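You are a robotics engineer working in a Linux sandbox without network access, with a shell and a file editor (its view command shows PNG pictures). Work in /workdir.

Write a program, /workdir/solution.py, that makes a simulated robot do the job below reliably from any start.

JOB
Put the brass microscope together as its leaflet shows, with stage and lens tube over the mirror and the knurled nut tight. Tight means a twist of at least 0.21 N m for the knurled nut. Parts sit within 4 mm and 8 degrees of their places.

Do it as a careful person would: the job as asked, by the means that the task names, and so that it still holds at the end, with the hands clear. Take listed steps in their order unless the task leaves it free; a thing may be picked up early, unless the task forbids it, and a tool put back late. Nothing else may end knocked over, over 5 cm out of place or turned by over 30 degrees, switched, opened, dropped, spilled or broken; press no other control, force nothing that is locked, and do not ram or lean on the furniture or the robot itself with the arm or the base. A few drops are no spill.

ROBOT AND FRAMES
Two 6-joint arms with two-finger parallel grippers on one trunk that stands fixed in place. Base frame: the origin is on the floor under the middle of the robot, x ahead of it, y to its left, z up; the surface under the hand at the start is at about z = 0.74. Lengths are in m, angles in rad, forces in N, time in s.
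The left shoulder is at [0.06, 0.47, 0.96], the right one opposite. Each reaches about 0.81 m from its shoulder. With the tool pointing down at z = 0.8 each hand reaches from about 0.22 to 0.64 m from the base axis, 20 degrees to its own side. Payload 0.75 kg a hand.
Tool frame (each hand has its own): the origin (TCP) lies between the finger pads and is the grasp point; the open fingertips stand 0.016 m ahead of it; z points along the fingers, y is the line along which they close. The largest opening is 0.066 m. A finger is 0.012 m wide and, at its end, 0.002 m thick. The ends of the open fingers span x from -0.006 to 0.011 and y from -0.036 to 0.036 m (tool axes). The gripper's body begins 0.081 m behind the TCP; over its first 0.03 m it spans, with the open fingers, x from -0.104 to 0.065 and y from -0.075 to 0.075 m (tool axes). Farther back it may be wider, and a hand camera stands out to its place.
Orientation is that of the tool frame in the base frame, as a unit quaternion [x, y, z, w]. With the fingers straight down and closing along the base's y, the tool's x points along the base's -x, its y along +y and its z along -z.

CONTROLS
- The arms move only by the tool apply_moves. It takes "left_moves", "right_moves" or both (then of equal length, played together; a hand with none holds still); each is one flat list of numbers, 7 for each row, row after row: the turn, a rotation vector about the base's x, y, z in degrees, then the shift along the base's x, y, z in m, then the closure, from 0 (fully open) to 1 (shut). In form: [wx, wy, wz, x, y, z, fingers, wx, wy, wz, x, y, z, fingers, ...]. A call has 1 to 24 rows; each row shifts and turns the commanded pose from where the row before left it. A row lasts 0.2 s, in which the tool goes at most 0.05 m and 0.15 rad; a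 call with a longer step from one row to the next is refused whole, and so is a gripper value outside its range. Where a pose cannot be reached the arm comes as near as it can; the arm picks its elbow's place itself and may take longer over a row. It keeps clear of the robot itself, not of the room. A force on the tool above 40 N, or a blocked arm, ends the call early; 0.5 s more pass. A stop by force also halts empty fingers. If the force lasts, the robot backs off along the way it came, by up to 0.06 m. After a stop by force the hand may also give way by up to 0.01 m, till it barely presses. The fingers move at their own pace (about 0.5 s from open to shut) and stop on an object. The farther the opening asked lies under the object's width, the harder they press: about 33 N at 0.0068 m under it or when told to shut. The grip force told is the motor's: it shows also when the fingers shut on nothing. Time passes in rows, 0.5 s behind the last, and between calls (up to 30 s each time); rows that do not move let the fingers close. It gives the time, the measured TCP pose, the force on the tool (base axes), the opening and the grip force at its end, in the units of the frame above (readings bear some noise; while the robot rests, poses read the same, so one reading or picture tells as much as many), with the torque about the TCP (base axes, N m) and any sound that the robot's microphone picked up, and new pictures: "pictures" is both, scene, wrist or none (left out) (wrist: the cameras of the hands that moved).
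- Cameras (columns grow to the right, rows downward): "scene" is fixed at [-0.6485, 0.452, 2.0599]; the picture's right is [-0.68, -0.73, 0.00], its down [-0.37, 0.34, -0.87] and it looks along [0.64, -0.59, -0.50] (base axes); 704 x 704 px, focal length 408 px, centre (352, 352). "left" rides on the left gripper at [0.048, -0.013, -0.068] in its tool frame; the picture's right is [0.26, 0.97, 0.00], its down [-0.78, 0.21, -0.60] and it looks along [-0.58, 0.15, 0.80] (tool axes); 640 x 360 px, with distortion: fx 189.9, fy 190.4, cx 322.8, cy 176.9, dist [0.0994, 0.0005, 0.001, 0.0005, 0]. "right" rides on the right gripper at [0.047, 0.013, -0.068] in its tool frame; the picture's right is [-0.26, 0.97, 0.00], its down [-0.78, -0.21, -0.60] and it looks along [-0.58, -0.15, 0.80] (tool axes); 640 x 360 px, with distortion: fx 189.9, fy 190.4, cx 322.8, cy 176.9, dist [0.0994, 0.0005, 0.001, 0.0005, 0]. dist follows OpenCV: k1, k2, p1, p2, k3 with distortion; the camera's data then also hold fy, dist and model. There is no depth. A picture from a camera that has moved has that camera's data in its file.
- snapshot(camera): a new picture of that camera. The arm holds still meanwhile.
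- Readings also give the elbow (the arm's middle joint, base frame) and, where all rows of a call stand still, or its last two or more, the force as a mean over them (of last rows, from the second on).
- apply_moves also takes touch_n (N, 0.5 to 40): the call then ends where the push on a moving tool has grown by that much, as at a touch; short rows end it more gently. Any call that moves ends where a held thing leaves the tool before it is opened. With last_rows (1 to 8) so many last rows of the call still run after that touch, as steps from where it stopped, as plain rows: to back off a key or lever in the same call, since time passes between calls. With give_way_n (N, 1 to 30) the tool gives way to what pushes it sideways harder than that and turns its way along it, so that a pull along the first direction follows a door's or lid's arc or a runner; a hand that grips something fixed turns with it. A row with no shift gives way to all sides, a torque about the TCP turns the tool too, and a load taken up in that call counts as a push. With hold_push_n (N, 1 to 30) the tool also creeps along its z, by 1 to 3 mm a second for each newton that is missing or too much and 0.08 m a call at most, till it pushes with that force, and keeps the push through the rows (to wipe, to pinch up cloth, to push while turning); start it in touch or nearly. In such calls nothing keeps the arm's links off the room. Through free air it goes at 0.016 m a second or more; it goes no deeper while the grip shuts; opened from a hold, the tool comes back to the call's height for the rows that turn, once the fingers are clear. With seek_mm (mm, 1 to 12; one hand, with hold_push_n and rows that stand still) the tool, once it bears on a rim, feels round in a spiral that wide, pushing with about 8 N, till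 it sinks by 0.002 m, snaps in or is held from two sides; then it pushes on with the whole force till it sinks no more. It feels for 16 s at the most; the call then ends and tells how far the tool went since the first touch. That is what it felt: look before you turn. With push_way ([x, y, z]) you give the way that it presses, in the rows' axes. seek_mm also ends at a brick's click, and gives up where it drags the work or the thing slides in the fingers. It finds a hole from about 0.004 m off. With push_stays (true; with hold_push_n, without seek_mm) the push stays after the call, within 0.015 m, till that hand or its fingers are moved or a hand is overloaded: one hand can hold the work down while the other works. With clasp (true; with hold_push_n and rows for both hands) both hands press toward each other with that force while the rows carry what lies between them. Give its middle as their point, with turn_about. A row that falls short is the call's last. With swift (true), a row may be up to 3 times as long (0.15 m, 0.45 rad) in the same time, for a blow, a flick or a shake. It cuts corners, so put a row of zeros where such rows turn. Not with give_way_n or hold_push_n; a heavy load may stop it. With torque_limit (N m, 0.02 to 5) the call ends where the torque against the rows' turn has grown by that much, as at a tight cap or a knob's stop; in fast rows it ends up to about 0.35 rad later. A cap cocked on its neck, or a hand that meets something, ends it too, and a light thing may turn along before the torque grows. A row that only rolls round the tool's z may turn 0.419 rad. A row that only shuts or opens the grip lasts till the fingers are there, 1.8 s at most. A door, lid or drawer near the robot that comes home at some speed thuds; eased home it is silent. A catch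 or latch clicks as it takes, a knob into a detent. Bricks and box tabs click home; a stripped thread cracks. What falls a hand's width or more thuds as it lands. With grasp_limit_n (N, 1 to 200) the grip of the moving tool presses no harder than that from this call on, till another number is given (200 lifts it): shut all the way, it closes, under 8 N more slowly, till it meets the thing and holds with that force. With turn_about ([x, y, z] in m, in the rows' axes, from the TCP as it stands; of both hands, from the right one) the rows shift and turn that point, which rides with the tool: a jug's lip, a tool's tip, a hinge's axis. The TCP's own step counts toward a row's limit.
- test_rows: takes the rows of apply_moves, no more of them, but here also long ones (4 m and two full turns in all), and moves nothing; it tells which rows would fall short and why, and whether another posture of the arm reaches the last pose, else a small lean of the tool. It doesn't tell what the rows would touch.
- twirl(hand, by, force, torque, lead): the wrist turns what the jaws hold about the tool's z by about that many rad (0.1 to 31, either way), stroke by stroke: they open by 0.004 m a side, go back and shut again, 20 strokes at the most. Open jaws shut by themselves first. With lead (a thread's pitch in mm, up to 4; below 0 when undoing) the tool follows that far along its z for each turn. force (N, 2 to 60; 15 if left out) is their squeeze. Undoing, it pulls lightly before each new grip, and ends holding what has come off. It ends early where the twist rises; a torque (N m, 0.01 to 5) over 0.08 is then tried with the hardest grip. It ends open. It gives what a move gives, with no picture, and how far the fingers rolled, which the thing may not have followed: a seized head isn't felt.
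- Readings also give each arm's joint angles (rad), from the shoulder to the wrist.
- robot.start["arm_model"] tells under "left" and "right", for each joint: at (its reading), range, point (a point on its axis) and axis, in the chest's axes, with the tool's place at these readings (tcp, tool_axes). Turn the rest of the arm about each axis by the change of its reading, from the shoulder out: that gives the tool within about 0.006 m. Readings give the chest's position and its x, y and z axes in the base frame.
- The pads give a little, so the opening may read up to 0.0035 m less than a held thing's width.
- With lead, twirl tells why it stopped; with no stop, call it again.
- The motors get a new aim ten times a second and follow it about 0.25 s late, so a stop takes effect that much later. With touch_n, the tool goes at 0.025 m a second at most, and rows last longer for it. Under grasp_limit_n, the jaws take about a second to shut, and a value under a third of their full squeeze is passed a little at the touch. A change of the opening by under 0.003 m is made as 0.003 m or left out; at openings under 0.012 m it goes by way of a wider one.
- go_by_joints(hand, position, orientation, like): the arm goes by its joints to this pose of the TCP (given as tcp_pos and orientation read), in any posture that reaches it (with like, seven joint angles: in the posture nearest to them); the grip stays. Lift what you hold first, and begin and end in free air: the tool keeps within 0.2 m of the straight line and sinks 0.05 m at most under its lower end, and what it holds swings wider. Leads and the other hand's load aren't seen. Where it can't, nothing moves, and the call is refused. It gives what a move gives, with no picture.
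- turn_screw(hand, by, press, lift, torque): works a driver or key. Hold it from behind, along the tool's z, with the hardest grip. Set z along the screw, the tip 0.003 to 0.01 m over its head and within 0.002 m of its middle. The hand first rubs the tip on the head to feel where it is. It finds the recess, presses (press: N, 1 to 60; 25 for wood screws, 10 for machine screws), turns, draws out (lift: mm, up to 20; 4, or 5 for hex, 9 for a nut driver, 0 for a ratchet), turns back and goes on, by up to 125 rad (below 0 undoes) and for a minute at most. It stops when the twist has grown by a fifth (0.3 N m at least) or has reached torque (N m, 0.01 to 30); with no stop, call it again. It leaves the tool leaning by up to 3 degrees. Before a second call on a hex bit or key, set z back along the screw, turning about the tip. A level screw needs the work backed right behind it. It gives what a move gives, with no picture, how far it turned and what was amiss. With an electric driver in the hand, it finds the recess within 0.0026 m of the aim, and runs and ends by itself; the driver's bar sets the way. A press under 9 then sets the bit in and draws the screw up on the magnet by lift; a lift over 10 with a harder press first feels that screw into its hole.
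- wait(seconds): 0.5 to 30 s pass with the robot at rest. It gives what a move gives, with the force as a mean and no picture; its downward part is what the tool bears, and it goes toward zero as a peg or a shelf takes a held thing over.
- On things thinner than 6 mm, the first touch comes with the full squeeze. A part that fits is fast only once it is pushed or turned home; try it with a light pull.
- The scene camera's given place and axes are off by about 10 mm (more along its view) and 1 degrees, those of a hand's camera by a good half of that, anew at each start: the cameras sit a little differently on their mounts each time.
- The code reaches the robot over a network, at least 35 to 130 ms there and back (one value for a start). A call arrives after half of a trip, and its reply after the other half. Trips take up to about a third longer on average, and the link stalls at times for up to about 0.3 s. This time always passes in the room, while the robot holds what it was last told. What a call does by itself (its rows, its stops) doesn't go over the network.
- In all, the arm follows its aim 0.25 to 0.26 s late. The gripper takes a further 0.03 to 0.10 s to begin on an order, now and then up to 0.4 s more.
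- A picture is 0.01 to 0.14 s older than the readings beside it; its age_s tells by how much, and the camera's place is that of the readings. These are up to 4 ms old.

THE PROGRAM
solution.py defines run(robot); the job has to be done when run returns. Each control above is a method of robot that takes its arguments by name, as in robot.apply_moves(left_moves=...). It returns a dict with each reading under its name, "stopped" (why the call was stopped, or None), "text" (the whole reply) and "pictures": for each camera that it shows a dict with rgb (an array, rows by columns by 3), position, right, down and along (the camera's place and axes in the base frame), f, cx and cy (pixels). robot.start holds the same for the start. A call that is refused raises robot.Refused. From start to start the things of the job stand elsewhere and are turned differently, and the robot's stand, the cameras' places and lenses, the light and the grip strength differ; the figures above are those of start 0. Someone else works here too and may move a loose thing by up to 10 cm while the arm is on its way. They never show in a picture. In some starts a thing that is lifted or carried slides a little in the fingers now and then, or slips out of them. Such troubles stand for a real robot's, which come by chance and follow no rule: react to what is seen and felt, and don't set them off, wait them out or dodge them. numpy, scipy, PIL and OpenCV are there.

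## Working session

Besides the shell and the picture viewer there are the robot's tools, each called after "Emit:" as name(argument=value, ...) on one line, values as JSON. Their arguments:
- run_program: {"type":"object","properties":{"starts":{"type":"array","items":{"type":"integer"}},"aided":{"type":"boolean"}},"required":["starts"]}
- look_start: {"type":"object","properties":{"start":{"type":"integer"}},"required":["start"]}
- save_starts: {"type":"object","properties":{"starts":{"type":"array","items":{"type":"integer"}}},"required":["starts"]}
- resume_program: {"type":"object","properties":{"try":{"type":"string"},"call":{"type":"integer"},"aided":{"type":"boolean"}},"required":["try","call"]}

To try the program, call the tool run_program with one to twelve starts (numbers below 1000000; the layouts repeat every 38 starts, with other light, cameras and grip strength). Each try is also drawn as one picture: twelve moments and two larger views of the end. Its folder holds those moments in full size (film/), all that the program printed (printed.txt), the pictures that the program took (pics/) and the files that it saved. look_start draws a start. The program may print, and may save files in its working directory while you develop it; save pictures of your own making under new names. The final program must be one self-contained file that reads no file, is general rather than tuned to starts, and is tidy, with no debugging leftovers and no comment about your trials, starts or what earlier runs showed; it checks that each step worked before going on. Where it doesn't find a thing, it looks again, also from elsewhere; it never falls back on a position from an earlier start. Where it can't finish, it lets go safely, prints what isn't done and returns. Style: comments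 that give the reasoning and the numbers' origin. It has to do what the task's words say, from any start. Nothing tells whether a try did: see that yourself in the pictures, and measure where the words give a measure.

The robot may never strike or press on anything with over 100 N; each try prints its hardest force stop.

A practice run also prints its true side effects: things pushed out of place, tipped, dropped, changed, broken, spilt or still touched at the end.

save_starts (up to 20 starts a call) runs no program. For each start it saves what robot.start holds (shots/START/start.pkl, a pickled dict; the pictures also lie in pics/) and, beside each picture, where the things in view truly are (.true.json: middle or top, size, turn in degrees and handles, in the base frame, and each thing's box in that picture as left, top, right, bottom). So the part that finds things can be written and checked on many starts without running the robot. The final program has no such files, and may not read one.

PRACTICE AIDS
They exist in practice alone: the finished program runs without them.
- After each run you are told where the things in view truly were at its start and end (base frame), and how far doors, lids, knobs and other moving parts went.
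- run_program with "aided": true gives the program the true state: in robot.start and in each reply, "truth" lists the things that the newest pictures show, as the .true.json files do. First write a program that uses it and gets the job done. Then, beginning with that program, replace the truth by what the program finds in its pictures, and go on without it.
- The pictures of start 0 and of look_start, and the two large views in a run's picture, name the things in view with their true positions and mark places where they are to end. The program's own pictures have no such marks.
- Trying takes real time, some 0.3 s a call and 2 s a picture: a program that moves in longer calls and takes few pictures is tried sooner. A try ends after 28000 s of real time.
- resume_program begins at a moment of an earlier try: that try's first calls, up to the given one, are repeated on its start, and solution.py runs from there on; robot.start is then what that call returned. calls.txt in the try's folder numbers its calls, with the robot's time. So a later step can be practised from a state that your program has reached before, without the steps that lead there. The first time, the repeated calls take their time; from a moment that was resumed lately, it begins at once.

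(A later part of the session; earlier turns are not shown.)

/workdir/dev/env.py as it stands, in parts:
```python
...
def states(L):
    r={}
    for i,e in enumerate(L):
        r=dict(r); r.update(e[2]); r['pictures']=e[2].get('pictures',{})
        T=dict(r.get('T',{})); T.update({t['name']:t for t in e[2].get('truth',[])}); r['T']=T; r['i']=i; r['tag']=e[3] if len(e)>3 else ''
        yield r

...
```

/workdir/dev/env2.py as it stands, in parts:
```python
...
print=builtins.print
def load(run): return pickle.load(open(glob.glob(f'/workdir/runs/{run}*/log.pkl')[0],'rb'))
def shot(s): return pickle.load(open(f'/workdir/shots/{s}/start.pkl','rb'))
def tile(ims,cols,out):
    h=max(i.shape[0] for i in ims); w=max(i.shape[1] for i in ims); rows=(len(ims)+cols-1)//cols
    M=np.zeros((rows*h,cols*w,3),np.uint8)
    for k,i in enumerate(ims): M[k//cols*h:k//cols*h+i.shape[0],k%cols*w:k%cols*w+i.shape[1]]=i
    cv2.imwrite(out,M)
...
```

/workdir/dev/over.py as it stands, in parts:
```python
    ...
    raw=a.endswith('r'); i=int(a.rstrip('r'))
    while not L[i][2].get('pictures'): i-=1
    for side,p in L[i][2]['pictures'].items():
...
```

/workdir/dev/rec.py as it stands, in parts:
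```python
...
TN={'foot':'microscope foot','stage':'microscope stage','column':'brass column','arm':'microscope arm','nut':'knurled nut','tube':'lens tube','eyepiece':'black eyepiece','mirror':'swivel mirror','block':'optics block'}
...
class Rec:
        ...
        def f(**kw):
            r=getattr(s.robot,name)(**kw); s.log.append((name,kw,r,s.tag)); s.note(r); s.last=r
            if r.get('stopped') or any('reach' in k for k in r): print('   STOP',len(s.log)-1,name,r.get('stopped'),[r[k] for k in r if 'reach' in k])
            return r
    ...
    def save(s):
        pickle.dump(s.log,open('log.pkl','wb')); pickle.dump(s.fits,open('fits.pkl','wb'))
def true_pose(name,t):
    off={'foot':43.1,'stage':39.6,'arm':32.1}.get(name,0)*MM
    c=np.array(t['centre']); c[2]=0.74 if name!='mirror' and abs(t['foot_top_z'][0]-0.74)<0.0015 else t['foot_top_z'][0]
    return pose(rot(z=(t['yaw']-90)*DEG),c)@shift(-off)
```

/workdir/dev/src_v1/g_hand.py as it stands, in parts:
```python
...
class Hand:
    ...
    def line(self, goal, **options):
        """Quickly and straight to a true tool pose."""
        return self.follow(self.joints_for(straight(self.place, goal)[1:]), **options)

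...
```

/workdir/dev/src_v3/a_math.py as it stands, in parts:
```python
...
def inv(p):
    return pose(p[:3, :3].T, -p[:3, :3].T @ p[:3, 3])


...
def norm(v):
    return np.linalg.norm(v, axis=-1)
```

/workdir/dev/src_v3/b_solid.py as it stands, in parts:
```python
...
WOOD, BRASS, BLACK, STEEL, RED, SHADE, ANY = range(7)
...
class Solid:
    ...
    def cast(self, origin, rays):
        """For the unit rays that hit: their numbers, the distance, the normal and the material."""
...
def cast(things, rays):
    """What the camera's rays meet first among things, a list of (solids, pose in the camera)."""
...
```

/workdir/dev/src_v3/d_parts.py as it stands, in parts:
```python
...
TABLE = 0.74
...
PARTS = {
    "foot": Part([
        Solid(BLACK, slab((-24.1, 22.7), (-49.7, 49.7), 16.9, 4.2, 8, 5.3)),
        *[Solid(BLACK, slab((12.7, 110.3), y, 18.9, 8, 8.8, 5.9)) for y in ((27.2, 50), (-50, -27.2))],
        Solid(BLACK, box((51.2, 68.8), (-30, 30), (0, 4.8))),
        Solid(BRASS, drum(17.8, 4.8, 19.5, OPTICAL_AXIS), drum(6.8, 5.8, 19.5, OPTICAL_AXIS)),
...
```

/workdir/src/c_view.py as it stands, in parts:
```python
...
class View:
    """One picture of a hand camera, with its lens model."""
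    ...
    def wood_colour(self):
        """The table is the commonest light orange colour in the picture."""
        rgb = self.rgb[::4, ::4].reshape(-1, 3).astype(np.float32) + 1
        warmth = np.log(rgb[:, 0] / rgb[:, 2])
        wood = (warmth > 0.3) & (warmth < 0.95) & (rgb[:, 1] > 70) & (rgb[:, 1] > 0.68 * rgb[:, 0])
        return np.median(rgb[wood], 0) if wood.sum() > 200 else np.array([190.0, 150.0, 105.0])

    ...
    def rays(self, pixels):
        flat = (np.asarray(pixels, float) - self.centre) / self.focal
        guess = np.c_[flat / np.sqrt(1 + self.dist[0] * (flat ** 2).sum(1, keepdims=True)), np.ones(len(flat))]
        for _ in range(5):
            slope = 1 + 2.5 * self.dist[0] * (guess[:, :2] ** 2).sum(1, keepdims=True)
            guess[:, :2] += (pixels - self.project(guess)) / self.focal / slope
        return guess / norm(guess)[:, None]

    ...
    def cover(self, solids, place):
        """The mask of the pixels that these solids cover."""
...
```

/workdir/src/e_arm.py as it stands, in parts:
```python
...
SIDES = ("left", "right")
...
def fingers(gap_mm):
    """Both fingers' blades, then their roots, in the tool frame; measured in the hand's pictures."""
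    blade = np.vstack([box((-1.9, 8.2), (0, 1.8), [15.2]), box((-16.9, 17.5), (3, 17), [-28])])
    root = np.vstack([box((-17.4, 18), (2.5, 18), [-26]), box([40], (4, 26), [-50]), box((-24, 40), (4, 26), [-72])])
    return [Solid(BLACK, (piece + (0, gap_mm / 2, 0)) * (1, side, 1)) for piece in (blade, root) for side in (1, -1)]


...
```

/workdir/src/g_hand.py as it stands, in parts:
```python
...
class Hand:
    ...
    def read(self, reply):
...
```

View /workdir/pics/o.png

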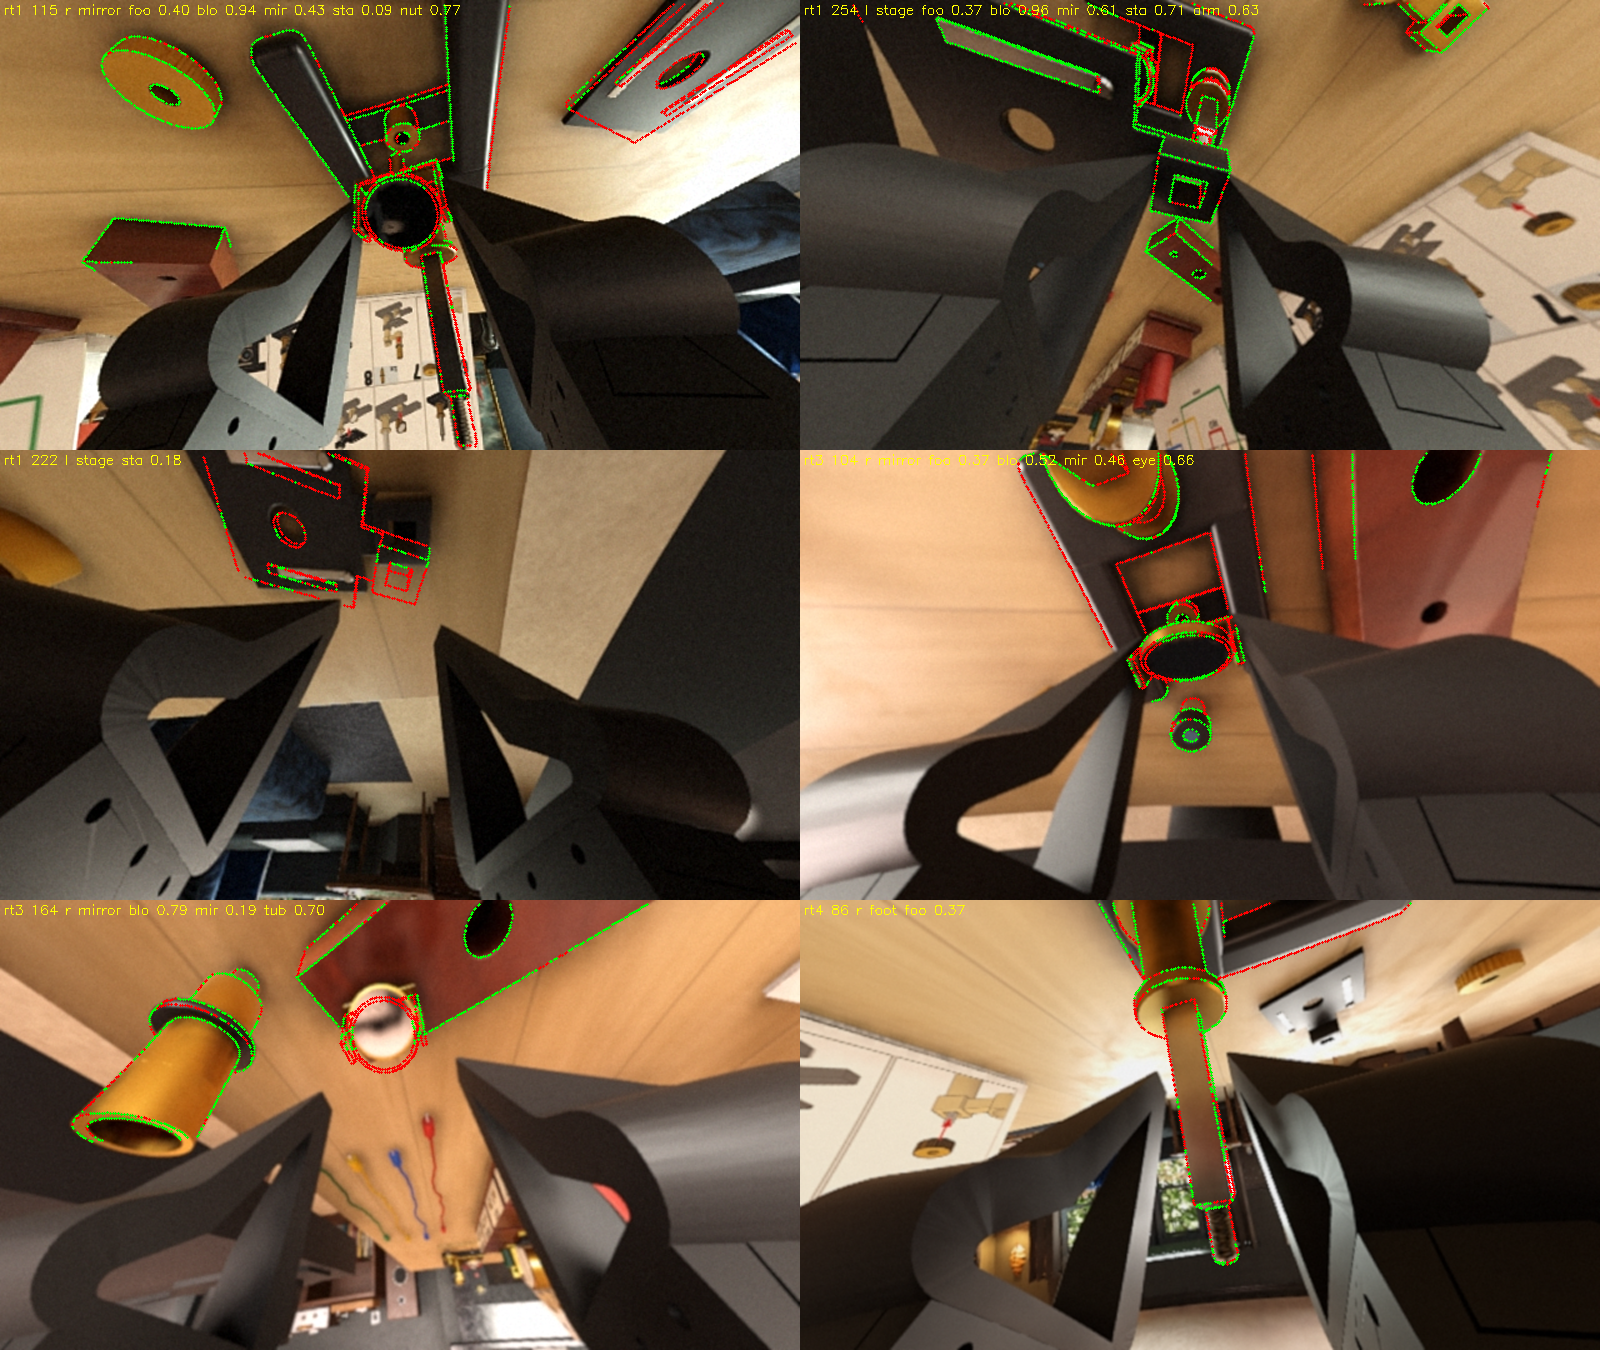

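```bash
cd /workdir; export OMP_NUM_THREADS=1 OPENBLAS_NUM_THREADS=1; python3 dev/over.py pics/o.png 2 2.6 160 0 460 170 019_start3:104 019_start3:104r 019_start1:254 019_start1:254r 019_start1:115 019_start1:115r; python3 - <<'E'
exec(open('/workdir/dev/env2.py').read())
for run in ('019_start1','019_start3'):
  S=pickle.load(open(f'/workdir/runs/{run}/states.pkl','rb')); F=pickle.load(open(f'/workdir/runs/{run}/fits.pkl','rb'))
  for n,side,gap,P,par,shown,T in S[:36]:
    sc={f[2]:f[5] for f in F if f[0]==n and not f[7]}
    print(run[-1],n,side[0],' '.join(f"{k[:3]}{'*' if k in shown else ' '}{sc.get(k,0):.2f}/{norm((P[k]-true_pose(k,T[TN[k]]))[:2,3])*1000:4.1f}" for k in PARTS if k in P and TN[k] in T))
E
```

```text
1 3 l foo*0.49/ 1.8
1 6 l foo*0.73/ 4.0 blo*0.84/ 1.5 mir*0.80/ 1.8 sta*0.44/19.6 col*0.70/ 4.1 arm*0.69/ 5.7 nut*0.72/ 3.9 tub*0.63/ 5.8 eye*0.91/ 6.2
1 8 l foo*0.66/ 3.2 blo*0.92/ 2.4 mir 0.23/ 1.9 sta 0.17/21.3 col 0.00/ 3.6 arm*0.81/ 3.8 nut*0.94/ 3.5 tub*0.70/ 4.5 eye 0.00/ 5.7
1 11 l foo*0.60/ 2.7 blo*0.94/ 2.5 mir*0.75/ 1.8 sta 0.17/21.5 col*0.86/ 5.8 arm*0.63/ 2.8 nut*0.87/ 3.6 tub 0.00/ 3.9 eye*0.93/ 5.7
1 13 l foo*0.52/ 2.6 blo*0.80/ 1.8 mir*0.48/ 1.4 sta 0.00/21.8 col 0.00/ 5.1 arm 0.30/ 2.9 nut*0.73/ 3.2 tub*0.83/ 3.5 eye 0.00/ 4.9
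1 16 l foo*0.77/ 2.4 blo*0.93/ 4.0 mir*0.75/ 3.5 sta*0.41/20.6 col*0.81/ 5.4 arm*0.71/ 2.0 nut*0.60/ 4.4 tub*0.68/ 2.8 eye*0.84/ 5.7
1 18 l foo*0.69/ 2.4 blo*0.89/ 4.1 mir*0.73/ 3.6 sta 0.22/20.8 col*0.86/ 5.2 arm*0.80/ 1.9 nut*0.88/ 4.3 tub*0.80/ 2.8 eye*0.91/ 5.6
1 21 l foo*0.58/ 2.5 blo 0.00/ 4.2 mir 0.00/ 3.7 sta 0.27/20.6 col 0.00/ 5.3 arm*0.76/ 2.1 nut 0.00/ 4.4 tub*0.87/ 3.0 eye 0.00/ 5.7
1 24 r foo*0.55/ 2.4 blo*0.95/ 4.5 mir*0.73/ 4.0 sta 0.00/20.7 col*0.88/ 5.7 arm*0.57/ 1.8 nut*0.82/ 4.5 tub 0.00/ 3.1 eye*0.92/ 6.0
1 27 r foo*0.78/ 1.9 blo*0.88/ 4.5 mir 0.00/ 4.1 sta 0.00/21.2 col 0.00/ 5.5 arm*0.51/ 1.5 nut*0.92/ 4.3 tub*0.42/ 2.8 eye 0.00/ 6.0
1 29 r foo*0.63/ 2.0 blo*0.79/ 4.7 mir*0.41/ 4.2 sta 0.13/21.4 col 0.00/ 5.6 arm 0.28/ 1.4 nut*0.85/ 4.3 tub*0.53/ 2.7 eye 0.00/ 6.1
1 32 r foo*0.53/ 1.9 blo 0.00/ 4.6 mir 0.00/ 4.0 sta 0.29/21.4 col*0.72/ 5.4 arm 0.34/ 1.4 nut*0.77/ 4.2 tub*0.66/ 2.6 eye 0.00/ 5.9
1 34 r foo*0.71/ 2.0 blo*0.97/ 4.5 mir*0.67/ 3.9 sta 0.21/21.3 col 0.00/ 5.3 arm*0.67/ 1.5 nut 0.00/ 4.2 tub*0.67/ 2.8 eye 0.00/ 5.8
1 37 r foo 0.27/ 1.9 blo*0.49/ 4.4 mir*0.49/ 3.9 sta 0.00/21.5 col 0.00/ 5.1 arm 0.19/ 1.4 nut 0.27/ 4.1 tub 0.13/ 2.6 eye 0.00/ 5.6
1 39 r foo*0.41/ 1.8 blo*0.96/ 4.4 mir*0.42/ 3.9 sta 0.15/21.9 col*0.73/ 4.9 arm 0.21/ 1.4 nut*0.91/ 4.0 tub*0.74/ 2.3 eye*0.90/ 5.5
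1 41 r foo*0.69/ 1.8 blo*0.93/ 4.4 mir*0.66/ 4.0 sta 0.00/22.0 col*0.96/ 4.7 arm 0.00/ 1.3 nut*0.66/ 4.0 tub 0.00/ 2.3 eye 0.00/ 5.4
1 44 l foo*0.68/ 1.7 blo*0.95/ 4.3 mir*0.78/ 3.9 sta 0.00/22.1 col 0.00/ 4.6 arm 0.00/ 1.3 nut 0.00/ 3.9 tub 0.00/ 2.1 eye 0.00/ 5.3
1 53 l foo*0.63/ 1.6 blo*0.96/ 4.3 mir*0.77/ 3.8 sta 0.00/22.0 col 0.00/ 4.6 arm 0.00/ 1.2 nut 0.00/ 3.8 tub 0.00/ 2.1 eye 0.00/ 5.3
1 64 l foo*0.65/ 2.1 blo 0.00/ 4.3 mir 0.00/ 3.8 sta 0.00/22.0 col 0.00/ 4.6 arm 0.00/ 1.2 nut 0.00/ 3.8 tub 0.00/ 2.1 eye 0.00/ 5.3
1 67 l foo*0.60/ 3.0 blo 0.00/ 4.3 mir 0.00/ 3.8 sta 0.00/22.0 col 0.00/ 4.6 arm 0.00/ 1.2 nut 0.00/ 3.8 tub 0.00/ 2.1 eye 0.00/ 5.3
1 70 l foo*0.58/ 2.7 blo 0.00/ 4.3 mir 0.00/ 3.8 sta 0.00/22.0 col 0.00/ 4.6 arm 0.00/ 1.2 nut 0.00/ 3.8 tub 0.00/ 2.1 eye 0.00/ 5.3
1 73 l foo*0.57/ 3.5 blo 0.00/ 4.3 mir 0.00/ 3.8 sta 0.00/22.0 col 0.00/ 4.6 arm 0.00/ 1.2 nut 0.00/ 3.8 tub 0.00/ 2.1 eye 0.00/ 5.3
1 76 l foo*0.57/ 3.2 blo 0.00/ 4.2 mir 0.00/ 3.8 sta 0.00/21.9 col 0.00/ 4.6 arm*0.78/ 1.1 nut 0.00/ 3.8 tub 0.00/ 2.1 eye 0.00/ 5.3
1 79 l foo*0.58/ 2.2 blo 0.00/ 4.2 mir*0.76/ 3.8 sta 0.00/21.9 col 0.00/ 4.6 arm*0.75/ 1.0 nut 0.00/ 3.8 tub 0.00/ 2.1 eye 0.00/ 5.3
1 82 l foo*0.56/ 2.2 blo 0.00/ 4.2 mir*0.67/ 3.8 sta 0.00/21.9 col 0.00/ 4.6 arm 0.73/ 1.0 nut 0.00/ 3.8 tub 0.00/ 2.1 eye 0.00/ 5.3
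1 85 l foo*0.56/ 2.9 blo 0.88/ 4.2 mir*0.68/ 3.8 sta 0.00/21.9 col 0.00/ 4.6 arm 0.00/ 1.0 nut 0.00/ 3.8 tub 0.00/ 2.1 eye 0.00/ 5.3
1 95 l foo*0.66/ 2.8 blo*0.94/ 4.2 mir*0.67/ 3.7 sta 0.00/21.9 col 0.00/ 4.5 arm 0.00/ 1.1 nut*0.46/ 3.8 tub 0.00/ 2.1 eye 0.00/ 5.2
1 98 r foo 0.00/ 2.7 blo*0.92/ 4.1 mir*0.70/ 3.7 sta 0.00/22.0 col 0.00/ 4.5 arm 0.00/ 1.1 nut 0.00/ 3.7 tub 0.00/ 2.0 eye 0.00/ 5.1
1 102 r foo 0.00/ 2.7 blo*0.89/ 4.1 mir*0.58/ 3.8 sta 0.00/22.0 col 0.00/ 4.4 arm 0.00/ 1.0 nut 0.00/ 3.7 tub 0.00/ 2.0 eye 0.00/ 5.1
1 107 r foo 0.00/ 2.7 blo*0.82/ 4.1 mir 0.33/ 3.8 sta 0.00/22.0 col 0.00/ 4.4 arm 0.00/ 1.0 nut 0.00/ 3.7 tub 0.00/ 2.0 eye 0.00/ 5.1
1 113 r foo 0.00/ 2.7 blo*0.89/ 3.9 mir*0.42/ 3.9 sta 0.00/22.0 col 0.00/ 4.4 arm 0.00/ 1.0 nut 0.00/ 3.6 tub 0.00/ 2.0 eye 0.00/ 5.0
1 115 r foo 0.40/ 2.6 blo*0.94/ 3.7 mir*0.43/ 1.4 sta 0.09/22.3 col 0.00/ 4.1 arm 0.00/ 1.1 nut*0.77/ 3.5 tub 0.00/ 1.7 eye 0.00/ 4.7
1 120 l blo*0.87/ 4.7 mir 0.00/ 3.0 sta*0.46/20.1 col*0.76/ 5.0 arm*0.68/ 2.2 nut*0.72/ 4.5 tub*0.78/ 2.7 eye*0.89/ 5.6
1 123 l blo*0.88/ 4.6 mir 0.00/ 3.5 sta 0.00/19.8 col*0.89/ 5.0 arm*0.79/ 1.9 nut*0.74/ 4.4 tub*0.70/ 2.6 eye 0.87/ 5.7
1 125 l blo*0.79/ 4.3 mir 0.00/ 2.6 sta*0.41/19.8 col 0.00/ 4.6 arm 0.26/ 1.5 nut*0.45/ 4.0 tub 0.00/ 2.1 eye 0.00/ 5.3
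1 127 l blo*0.91/ 4.3 mir 0.00/ 2.8 sta 0.30/19.8 col*0.88/ 4.5 arm*0.70/ 1.4 nut*0.90/ 3.9 tub 0.00/ 1.9 eye*0.92/ 5.2
3 3 l foo*0.62/ 1.5
3 6 l foo*0.76/ 2.6 blo*0.96/ 0.6 mir*0.58/ 0.3 sta*0.83/ 2.6 col*0.91/ 2.1 arm*0.80/ 2.2 tub*0.85/ 2.1 eye*0.90/ 1.3
3 8 l foo*0.64/ 4.1 blo*0.96/ 1.2 mir*0.71/ 0.5 sta*0.69/ 4.5 col*0.91/ 3.1 arm*0.85/ 4.1 tub*0.86/ 1.6 eye*0.91/ 1.7
3 11 l foo*0.61/ 7.3 blo*0.90/ 3.7 mir 0.39/ 2.3 sta*0.63/ 7.8 col*0.92/ 5.7 arm*0.76/ 7.5 tub*0.87/ 1.7 eye*0.91/ 3.9
3 13 l foo*0.52/ 7.4 blo*0.74/ 3.8 mir*0.83/ 2.3 sta 0.16/ 7.8 col 0.00/ 6.0 arm*0.61/ 7.4 tub 0.00/ 2.3 eye*0.83/ 4.5
3 15 l foo*0.81/ 7.6 blo*0.91/ 3.9 mir*0.66/ 2.5 sta*0.86/ 8.1 col*0.81/ 6.3 arm*0.82/ 7.4 tub*0.76/ 2.7 eye*0.95/ 4.8
3 17 l foo*0.69/ 7.8 blo 0.00/ 4.1 mir 0.00/ 2.8 sta*0.77/ 8.3 col*0.93/ 6.5 arm 0.92/ 7.6 tub 0.00/ 3.0 eye 0.00/ 5.1
3 19 l foo*0.64/ 8.4 blo 0.00/ 4.6 mir 0.00/ 3.2 sta*0.60/ 8.9 col*0.90/ 7.1 arm*0.65/ 8.2 tub 0.00/ 3.3 eye 0.00/ 5.6
3 22 r foo*0.73/ 8.4 blo*0.76/ 4.2 mir*0.58/ 3.4 sta 0.00/ 8.8 col 0.00/ 7.0 arm*0.79/ 8.0 tub*0.63/ 3.3 eye 0.00/ 5.6
3 25 r foo*0.57/ 8.1 blo*0.93/ 4.0 mir 0.00/ 3.9 sta*0.56/ 8.2 col*0.82/ 7.2 arm*0.73/ 7.2 nut*0.74/ 6.6 tub 0.00/ 4.2 eye*0.78/ 6.0
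3 27 r foo*0.58/ 8.0 blo*0.68/ 4.0 mir 0.00/ 4.1 sta 0.28/ 8.2 col*0.70/ 7.5 arm*0.47/ 7.1 nut*0.81/ 6.4 tub 0.00/ 4.6 eye*0.84/ 6.2
3 29 r foo*0.51/ 8.1 blo*0.59/ 4.2 mir*0.48/ 4.0 sta 0.32/ 8.1 col*0.77/ 7.6 arm*0.68/ 7.1 nut*0.82/ 6.3 tub*0.69/ 4.8 eye 0.00/ 6.3
3 32 r foo*0.56/ 8.1 blo*0.88/ 4.3 mir 0.00/ 4.2 sta*0.50/ 8.1 col*0.52/ 7.6 arm*0.71/ 7.0 nut*0.75/ 6.3 tub 0.00/ 5.1 eye 0.00/ 6.5
3 35 r foo 0.20/ 8.2 blo 0.37/ 4.5 mir 0.31/ 4.5 sta 0.07/ 8.1 col 0.13/ 7.7 arm 0.00/ 7.0 nut 0.26/ 6.4 tub*0.54/ 5.4 eye*0.43/ 6.7
3 38 r foo*0.60/ 8.2 blo*0.78/ 4.9 mir*0.61/ 5.3 sta 0.00/ 8.1 col*0.82/ 8.0 arm*0.68/ 7.1 nut*0.92/ 6.4 tub*0.62/ 6.0 eye*0.76/ 7.0
3 40 r foo*0.52/ 8.2 blo*0.79/ 4.8 mir*0.64/ 5.2 sta 0.00/ 8.1 col 0.00/ 8.0 arm*0.72/ 7.1 nut*0.86/ 6.5 tub*0.59/ 6.0 eye*0.69/ 7.0
3 43 l foo*0.54/ 8.4 blo 0.00/ 5.0 mir 0.00/ 5.4 sta*0.54/ 8.2 col 0.00/ 8.1 arm*0.77/ 7.3 nut*0.91/ 6.6 tub 0.00/ 6.1 eye 0.00/ 7.1
3 52 l foo*0.42/ 8.4 blo 0.00/ 5.0 mir 0.00/ 5.4 sta 0.33/ 8.2 col 0.00/ 8.1 arm*0.59/ 7.3 nut 0.00/ 6.6 tub 0.00/ 6.1 eye 0.00/ 7.1
3 57 l foo*0.45/ 8.4 blo 0.00/ 5.0 mir 0.00/ 5.4 sta 0.38/ 8.2 col 0.00/ 8.1 arm 0.00/ 7.3 nut 0.00/ 6.6 tub 0.00/ 6.1 eye 0.00/ 7.1
3 60 l foo*0.48/ 7.8 blo 0.00/ 5.0 mir 0.00/ 5.4 sta*0.55/ 8.1 col 0.00/ 8.1 arm 0.00/ 7.3 nut 0.00/ 6.6 tub 0.00/ 6.1 eye 0.00/ 7.0
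3 63 l foo*0.46/ 7.4 blo 0.00/ 5.0 mir 0.00/ 5.4 sta 0.00/ 8.1 col 0.00/ 8.1 arm 0.00/ 7.3 nut 0.00/ 6.6 tub 0.00/ 6.1 eye 0.00/ 7.0
3 66 l foo*0.46/ 7.3 blo 0.00/ 5.0 mir 0.00/ 5.4 sta 0.00/ 8.1 col 0.00/ 8.1 arm 0.00/ 7.3 nut 0.00/ 6.6 tub 0.00/ 6.1 eye 0.00/ 7.0
3 69 l foo*0.48/ 7.1 blo 0.00/ 5.0 mir 0.00/ 5.4 sta 0.00/ 8.1 col 0.00/ 8.1 arm 0.00/ 7.3 nut 0.00/ 6.5 tub 0.00/ 6.1 eye 0.00/ 7.0
3 72 l foo*0.50/16.0 blo 0.00/ 5.0 mir 0.00/ 5.4 sta 0.00/ 8.1 col 0.00/ 8.1 arm 0.00/ 7.3 nut 0.00/ 6.6 tub 0.00/ 6.1 eye 0.00/ 7.0
3 82 l foo*0.49/ 7.5 blo*0.81/ 5.1 mir 0.00/ 5.5 sta*0.57/ 8.2 col 0.00/ 8.2 arm*0.86/ 7.4 nut*0.95/ 6.7 tub 0.00/ 6.1 eye 0.00/ 7.1
3 86 r foo 0.30/ 7.6 blo*0.74/ 5.2 mir*0.59/ 5.3 sta 0.00/ 8.3 col*0.41/ 8.2 arm 0.00/ 7.5 nut 0.00/ 6.8 tub*0.65/ 6.2 eye*0.63/ 7.2
3 91 r foo 0.29/ 7.6 blo*0.71/ 5.2 mir*0.54/ 5.2 sta 0.00/ 8.3 col 0.67/ 8.2 arm 0.00/ 7.5 nut 0.00/ 6.8 tub*0.72/ 6.2 eye*0.49/ 7.2
3 96 r foo 0.31/ 7.6 blo*0.69/ 6.4 mir*0.50/ 5.9 sta 0.00/ 8.3 col 0.00/ 8.2 arm 0.00/ 7.4 nut 0.00/ 6.8 tub*0.78/ 6.3 eye*0.61/ 7.2
3 102 r foo 0.29/ 7.5 blo*0.65/ 6.3 mir*0.56/ 6.6 sta 0.00/ 8.3 col 0.33/ 8.2 arm 0.00/ 7.4 nut 0.00/ 6.7 tub*0.66/ 6.2 eye*0.59/ 7.2
3 104 r foo 0.37/ 7.4 blo*0.52/ 6.1 mir*0.46/ 7.4 sta 0.00/ 8.3 col 0.00/ 8.1 arm 0.00/ 7.4 nut 0.00/ 6.7 tub 0.00/ 6.0 eye*0.66/ 7.1
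3 108 l blo*0.83/ 6.4 mir 0.00/ 2.8 sta*0.70/ 8.7 col*0.92/ 8.4 arm*0.71/ 7.8 nut 0.94/ 7.1 tub*0.77/ 6.2 eye*0.86/ 7.3
3 110 l blo*0.86/ 6.5 mir 0.00/ 3.4 sta 0.00/ 8.6 col*0.73/ 8.3 arm*0.82/ 7.8 nut*0.76/ 7.0 tub*0.87/ 6.2 eye*0.88/ 7.3
3 112 l blo*0.75/ 6.5 mir 0.00/ 2.9 sta 0.19/ 8.6 col 0.00/ 8.3 arm 0.38/ 7.8 nut*0.77/ 7.1 tub*0.67/ 6.3 eye*0.80/ 7.3
3 114 l blo*0.84/ 6.7 mir 0.00/ 2.7 sta*0.46/ 8.8 col*0.71/ 8.5 arm*0.67/ 8.0 nut*0.73/ 7.4 tub*0.81/ 6.5 eye 0.00/ 7.5
3 119 r foo 0.39/ 0.0 blo*0.55/ 6.6 mir*0.44/ 5.2 sta 0.00/ 8.8 col 0.00/ 8.5 arm 0.00/ 8.0 nut 0.00/ 7.3 tub 0.00/ 6.3 eye*0.67/ 7.4
3 124 l blo*0.81/ 6.8 mir 0.00/ 2.0 sta*0.79/ 9.0 col*0.81/ 8.7 arm*0.73/ 8.3 nut*0.89/ 7.6 tub*0.76/ 6.5 eye*0.82/ 7.6
```

View /workdir/pics/o.png

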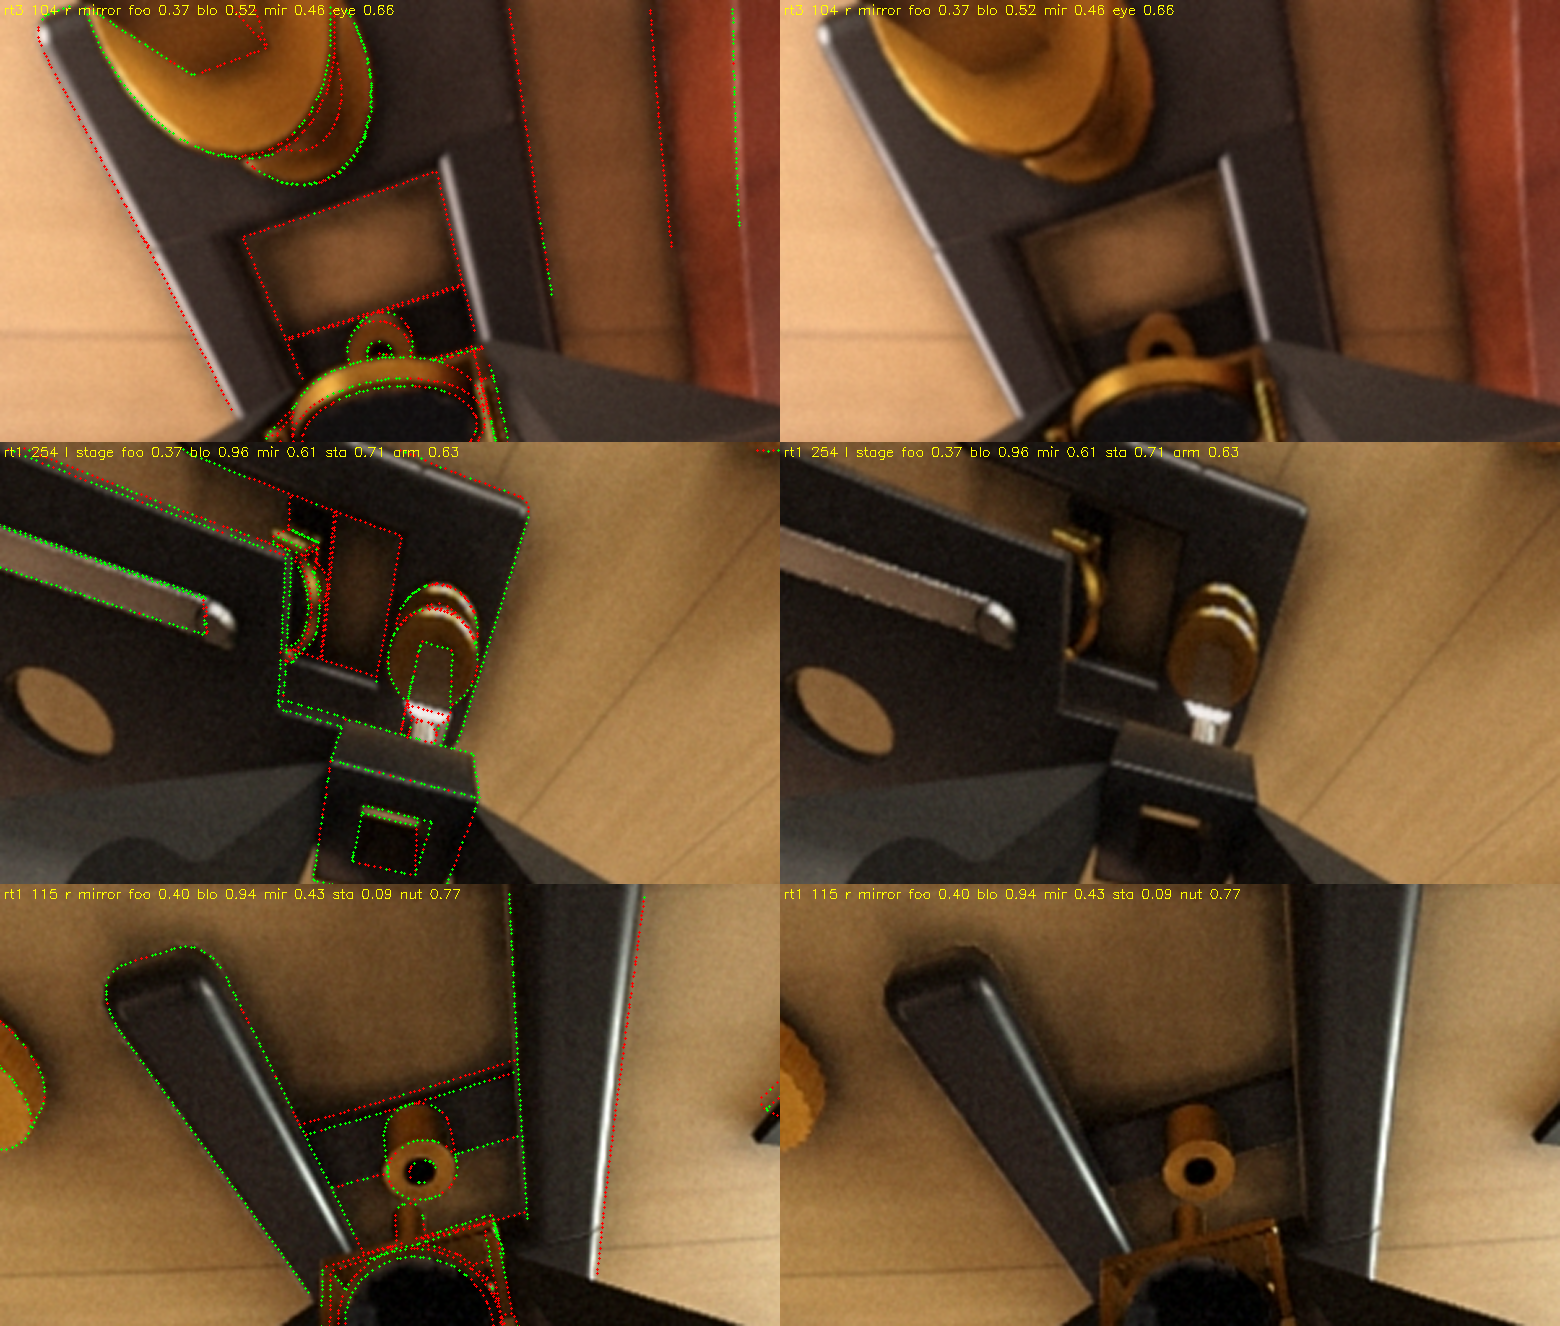

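```bash
cd /workdir; export OMP_NUM_THREADS=1 OPENBLAS_NUM_THREADS=1; cat > dev/samples.py <<'E'
# labelled pixels from logged runs
exec(open('/workdir/dev/env2.py').read())
out=[]
rng=np.random.default_rng(0)
for run in sys.argv[1:]:
    L=load(run); d=glob.glob(f'/workdir/runs/{run}*')[0]; S=pickle.load(open(d+'/states.pkl','rb')); F=pickle.load(open(d+'/fits.pkl','rb'))
    woods={s:[] for s in SIDES}
    for n,side,gap,P,par,shown,T in S[:70]:
        v=View(L[n][2]['pictures'][side]); w=v.wood_colour(); woods[side].append(w)
        sc={f[2]:f[5] for f in F if f[0]==n and not f[7]}
        cam=inv(P[side+' camera']); names=[k for k in PARTS if k in P]
        px=np.stack(np.meshgrid(np.arange(0,640,2.),np.arange(0,360,2.)),-1).reshape(-1,2); rays=v.rays(px)
        depth,normal,stuff,owner=cast([(PARTS[k].solids,cam@P[k]) for k in names],rays)
        hid=cv2.dilate(v.cover(fingers(gap),cam@P[side]),np.ones((15,15),np.uint8))[::2,::2].ravel()>0
        R=rays@P[side+' camera'][:3,:3].T; o=P[side+' camera'][:3,3]; t=(TABLE-o[2])/np.minimum(R[:,2],-1e-3); g=o+R*t[:,None]
        c=np.array(S[0][6][TN['foot']]['centre']); on=(g[:,0]>c[0]-0.22)&(g[:,0]<c[0]+0.13)&(g[:,1]>c[1]-0.33)&(g[:,1]<c[1]+0.27)
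        lab=np.where(owner<0,np.where(on,WOOD,-1),stuff); good=np.array([sc.get(k,0)>0.5 for k in names]+[True])[owner]
        lab=np.where(good&~hid,lab,-1).reshape(180,320).astype(np.int16)
        pure=(cv2.erode(lab,np.ones((3,3)))==cv2.dilate(lab,np.ones((3,3))))&(lab>=0)
        edge=cv2.dilate((cv2.erode(lab,np.ones((3,3)))!=cv2.dilate(lab,np.ones((3,3)))).astype(np.uint8),np.ones((3,3)))>0
        nearobj=cv2.dilate(((owner>=0)&good).reshape(180,320).astype(np.uint8),np.ones((5,5)))>0
        sm=cv2.GaussianBlur(v.rgb.astype(np.float32),(0,0),0.7)[::2,::2]
        own=np.array([list(PARTS).index(k) for k in names]+[-1])[owner].reshape(180,320)
        for m in range(7):
          for near in (0,1):
            idx=np.argwhere(pure&(lab==m)&((edge&nearobj)==near))
            for i,j in idx[rng.permutation(len(idx))[:80]]: out.append((m,near,own[i,j],*sm[i,j],*w,n))
    for s in SIDES:
        w=np.array(woods[s]); print(run,s,'green',np.percentile(w[:,1],[5,25,50,75,95]),'log r/b',np.percentile(np.log(w[:,0]/w[:,2]),[5,25,50,75,95]),'log r/g',np.percentile(np.log(w[:,0]/w[:,1]),[5,50,95]))
np.save('/workdir/dev/samples.npy',np.array(out,np.float32))
E
python3 dev/samples.py 019_start1 019_start3 019_start4 019_start6 019_start7 019_start9
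cat > /tmp/h.py <<'E'
exec(open('/workdir/dev/env2.py').read())
A=np.load('/workdir/dev/samples.npy'); c=A[:,3:6]/A[:,6:9]; e=0.08
l=np.log(c+e); br=np.log(c.mean(1)+e); ye=l[:,0]-l[:,2]; rg=l[:,0]-l[:,1]
ims=[]
for y,yr in ((ye,(-1.2,1.8)),(rg-0.35*ye,(-0.4,0.7))):
  for m,near in ((0,0),(0,1),(1,None),(2,None),(3,None),(4,None),(5,None)):
    k=(A[:,0]==m)&((A[:,1]==near) if near is not None else True)
    H=np.histogram2d(y[k],br[k],(110,110),(yr,(-2.6,1)))[0][::-1]; im=cv2.applyColorMap(np.uint8(255*np.sqrt(H/H.max())),cv2.COLORMAP_TURBO); im=cv2.resize(im,(220,220),interpolation=0)
    x0=int(2.6/3.6*220); y0=int(yr[1]/(yr[1]-yr[0])*220); cv2.line(im,(x0,0),(x0,220),(255,255,255)); cv2.line(im,(0,y0),(220,y0),(255,255,255))
    cv2.putText(im,['wood','brass','black','steel','red','shade'][m]+f' {near} {k.sum()}',(3,14),0,0.45,(255,255,255),1); ims.append(im)
    print(m,near,np.percentile(br[k],[3,16,50,84,97]),np.percentile(y[k],[3,16,50,84,97]))
tile(ims,7,'/workdir/pics/o.png')
E
python3 /tmp/h.py
```

```text
019_start1 left green [117.8 123.5 132.  139.  147.8] log r/b [0.53 0.67 0.73 0.75 0.78] log r/g [0.21 0.26 0.29]
019_start1 right green [117.3 123.5 126.  130.5 139.2] log r/b [0.69 0.7  0.76 0.78 0.8 ] log r/g [0.24 0.25 0.27]
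019_start3 left green [137.6 155.  172.5 181.  189.4] log r/b [0.49 0.6  0.61 0.67 0.71] log r/g [0.19 0.22 0.26]
019_start3 right green [127.   136.5  142.   147.   175.75] log r/b [0.58 0.72 0.8  0.82 0.83] log r/g [0.26 0.34 0.35]
019_start4 left green [157.7  162.   167.5  176.   177.95] log r/b [0.51 0.56 0.58 0.61 0.64] log r/g [0.17 0.21 0.23]
019_start4 right green [132.55 138.   145.5  157.   174.9 ] log r/b [0.51 0.57 0.68 0.72 0.74] log r/g [0.19 0.26 0.28]
019_start6 left green [109.7 122.5 129.  136.5 151.3] log r/b [0.54 0.61 0.64 0.67 0.69] log r/g [0.17 0.22 0.24]
019_start6 right green [115.4 119.5 125.  129.5 132.3] log r/b [0.75 0.78 0.79 0.81 0.82] log r/g [0.29 0.3  0.31]
019_start7 left green [100.9  121.25 138.   147.25 158.05] log r/b [0.63 0.67 0.73 0.77 0.81] log r/g [0.24 0.29 0.33]
019_start7 right green [ 98.   114.75 125.   134.   144.5 ] log r/b [0.7  0.75 0.79 0.81 0.85] log r/g [0.29 0.33 0.35]
019_start9 left green [135.1  147.   153.   160.75 167.  ] log r/b [0.65 0.7  0.71 0.74 0.78] log r/g [0.25 0.28 0.31]
019_start9 right green [144.35 145.   149.   153.5  159.55] log r/b [0.66 0.67 0.68 0.69 0.7 ] log r/g [0.25 0.26 0.27]
0 0 [-0.76 -0.18  0.05  0.18  0.35] [-0.25 -0.07  0.03  0.15  0.29]
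0 1 [-1.27 -0.68 -0.24  0.02  0.19] [-0.14 -0.01  0.1   0.23  0.36]
1 None [-1.47 -0.98 -0.51 -0.16  0.15] [0.37 0.7  0.93 1.27 1.51]
2 None [-1.78 -1.45 -1.12 -0.81 -0.44] [-0.47 -0.33 -0.24 -0.09  0.23]
3 None [-1.61 -0.83 -0.34  0.07  0.51] [-0.75 -0.34 -0.04  0.34  0.59]
4 None [-1.31 -0.99 -0.73 -0.51 -0.3 ] [-0.    0.17  0.38  0.6   0.76]
5 None [-2.4  -2.18 -1.45 -1.02 -0.59] [-0.01  0.26  0.99  1.54  1.82]
0 0 [-0.76 -0.18  0.05  0.18  0.35] [-0.02 -0.01  0.    0.01  0.04]
0 1 [-1.27 -0.68 -0.24  0.02  0.19] [-0.02 -0.01  0.01  0.03  0.06]
1 None [-1.47 -0.98 -0.51 -0.16  0.15] [-0.2  -0.16 -0.12 -0.06 -0.  ]
2 None [-1.78 -1.45 -1.12 -0.81 -0.44] [-0.01  0.02  0.04  0.07  0.1 ]
3 None [-1.61 -0.83 -0.34  0.07  0.51] [-0.05 -0.01  0.02  0.05  0.08]
4 None [-1.31 -0.99 -0.73 -0.51 -0.3 ] [0.12 0.2  0.26 0.31 0.35]
5 None [-2.4  -2.18 -1.45 -1.02 -0.59] [-0.15 -0.08  0.02  0.24  0.35]
```

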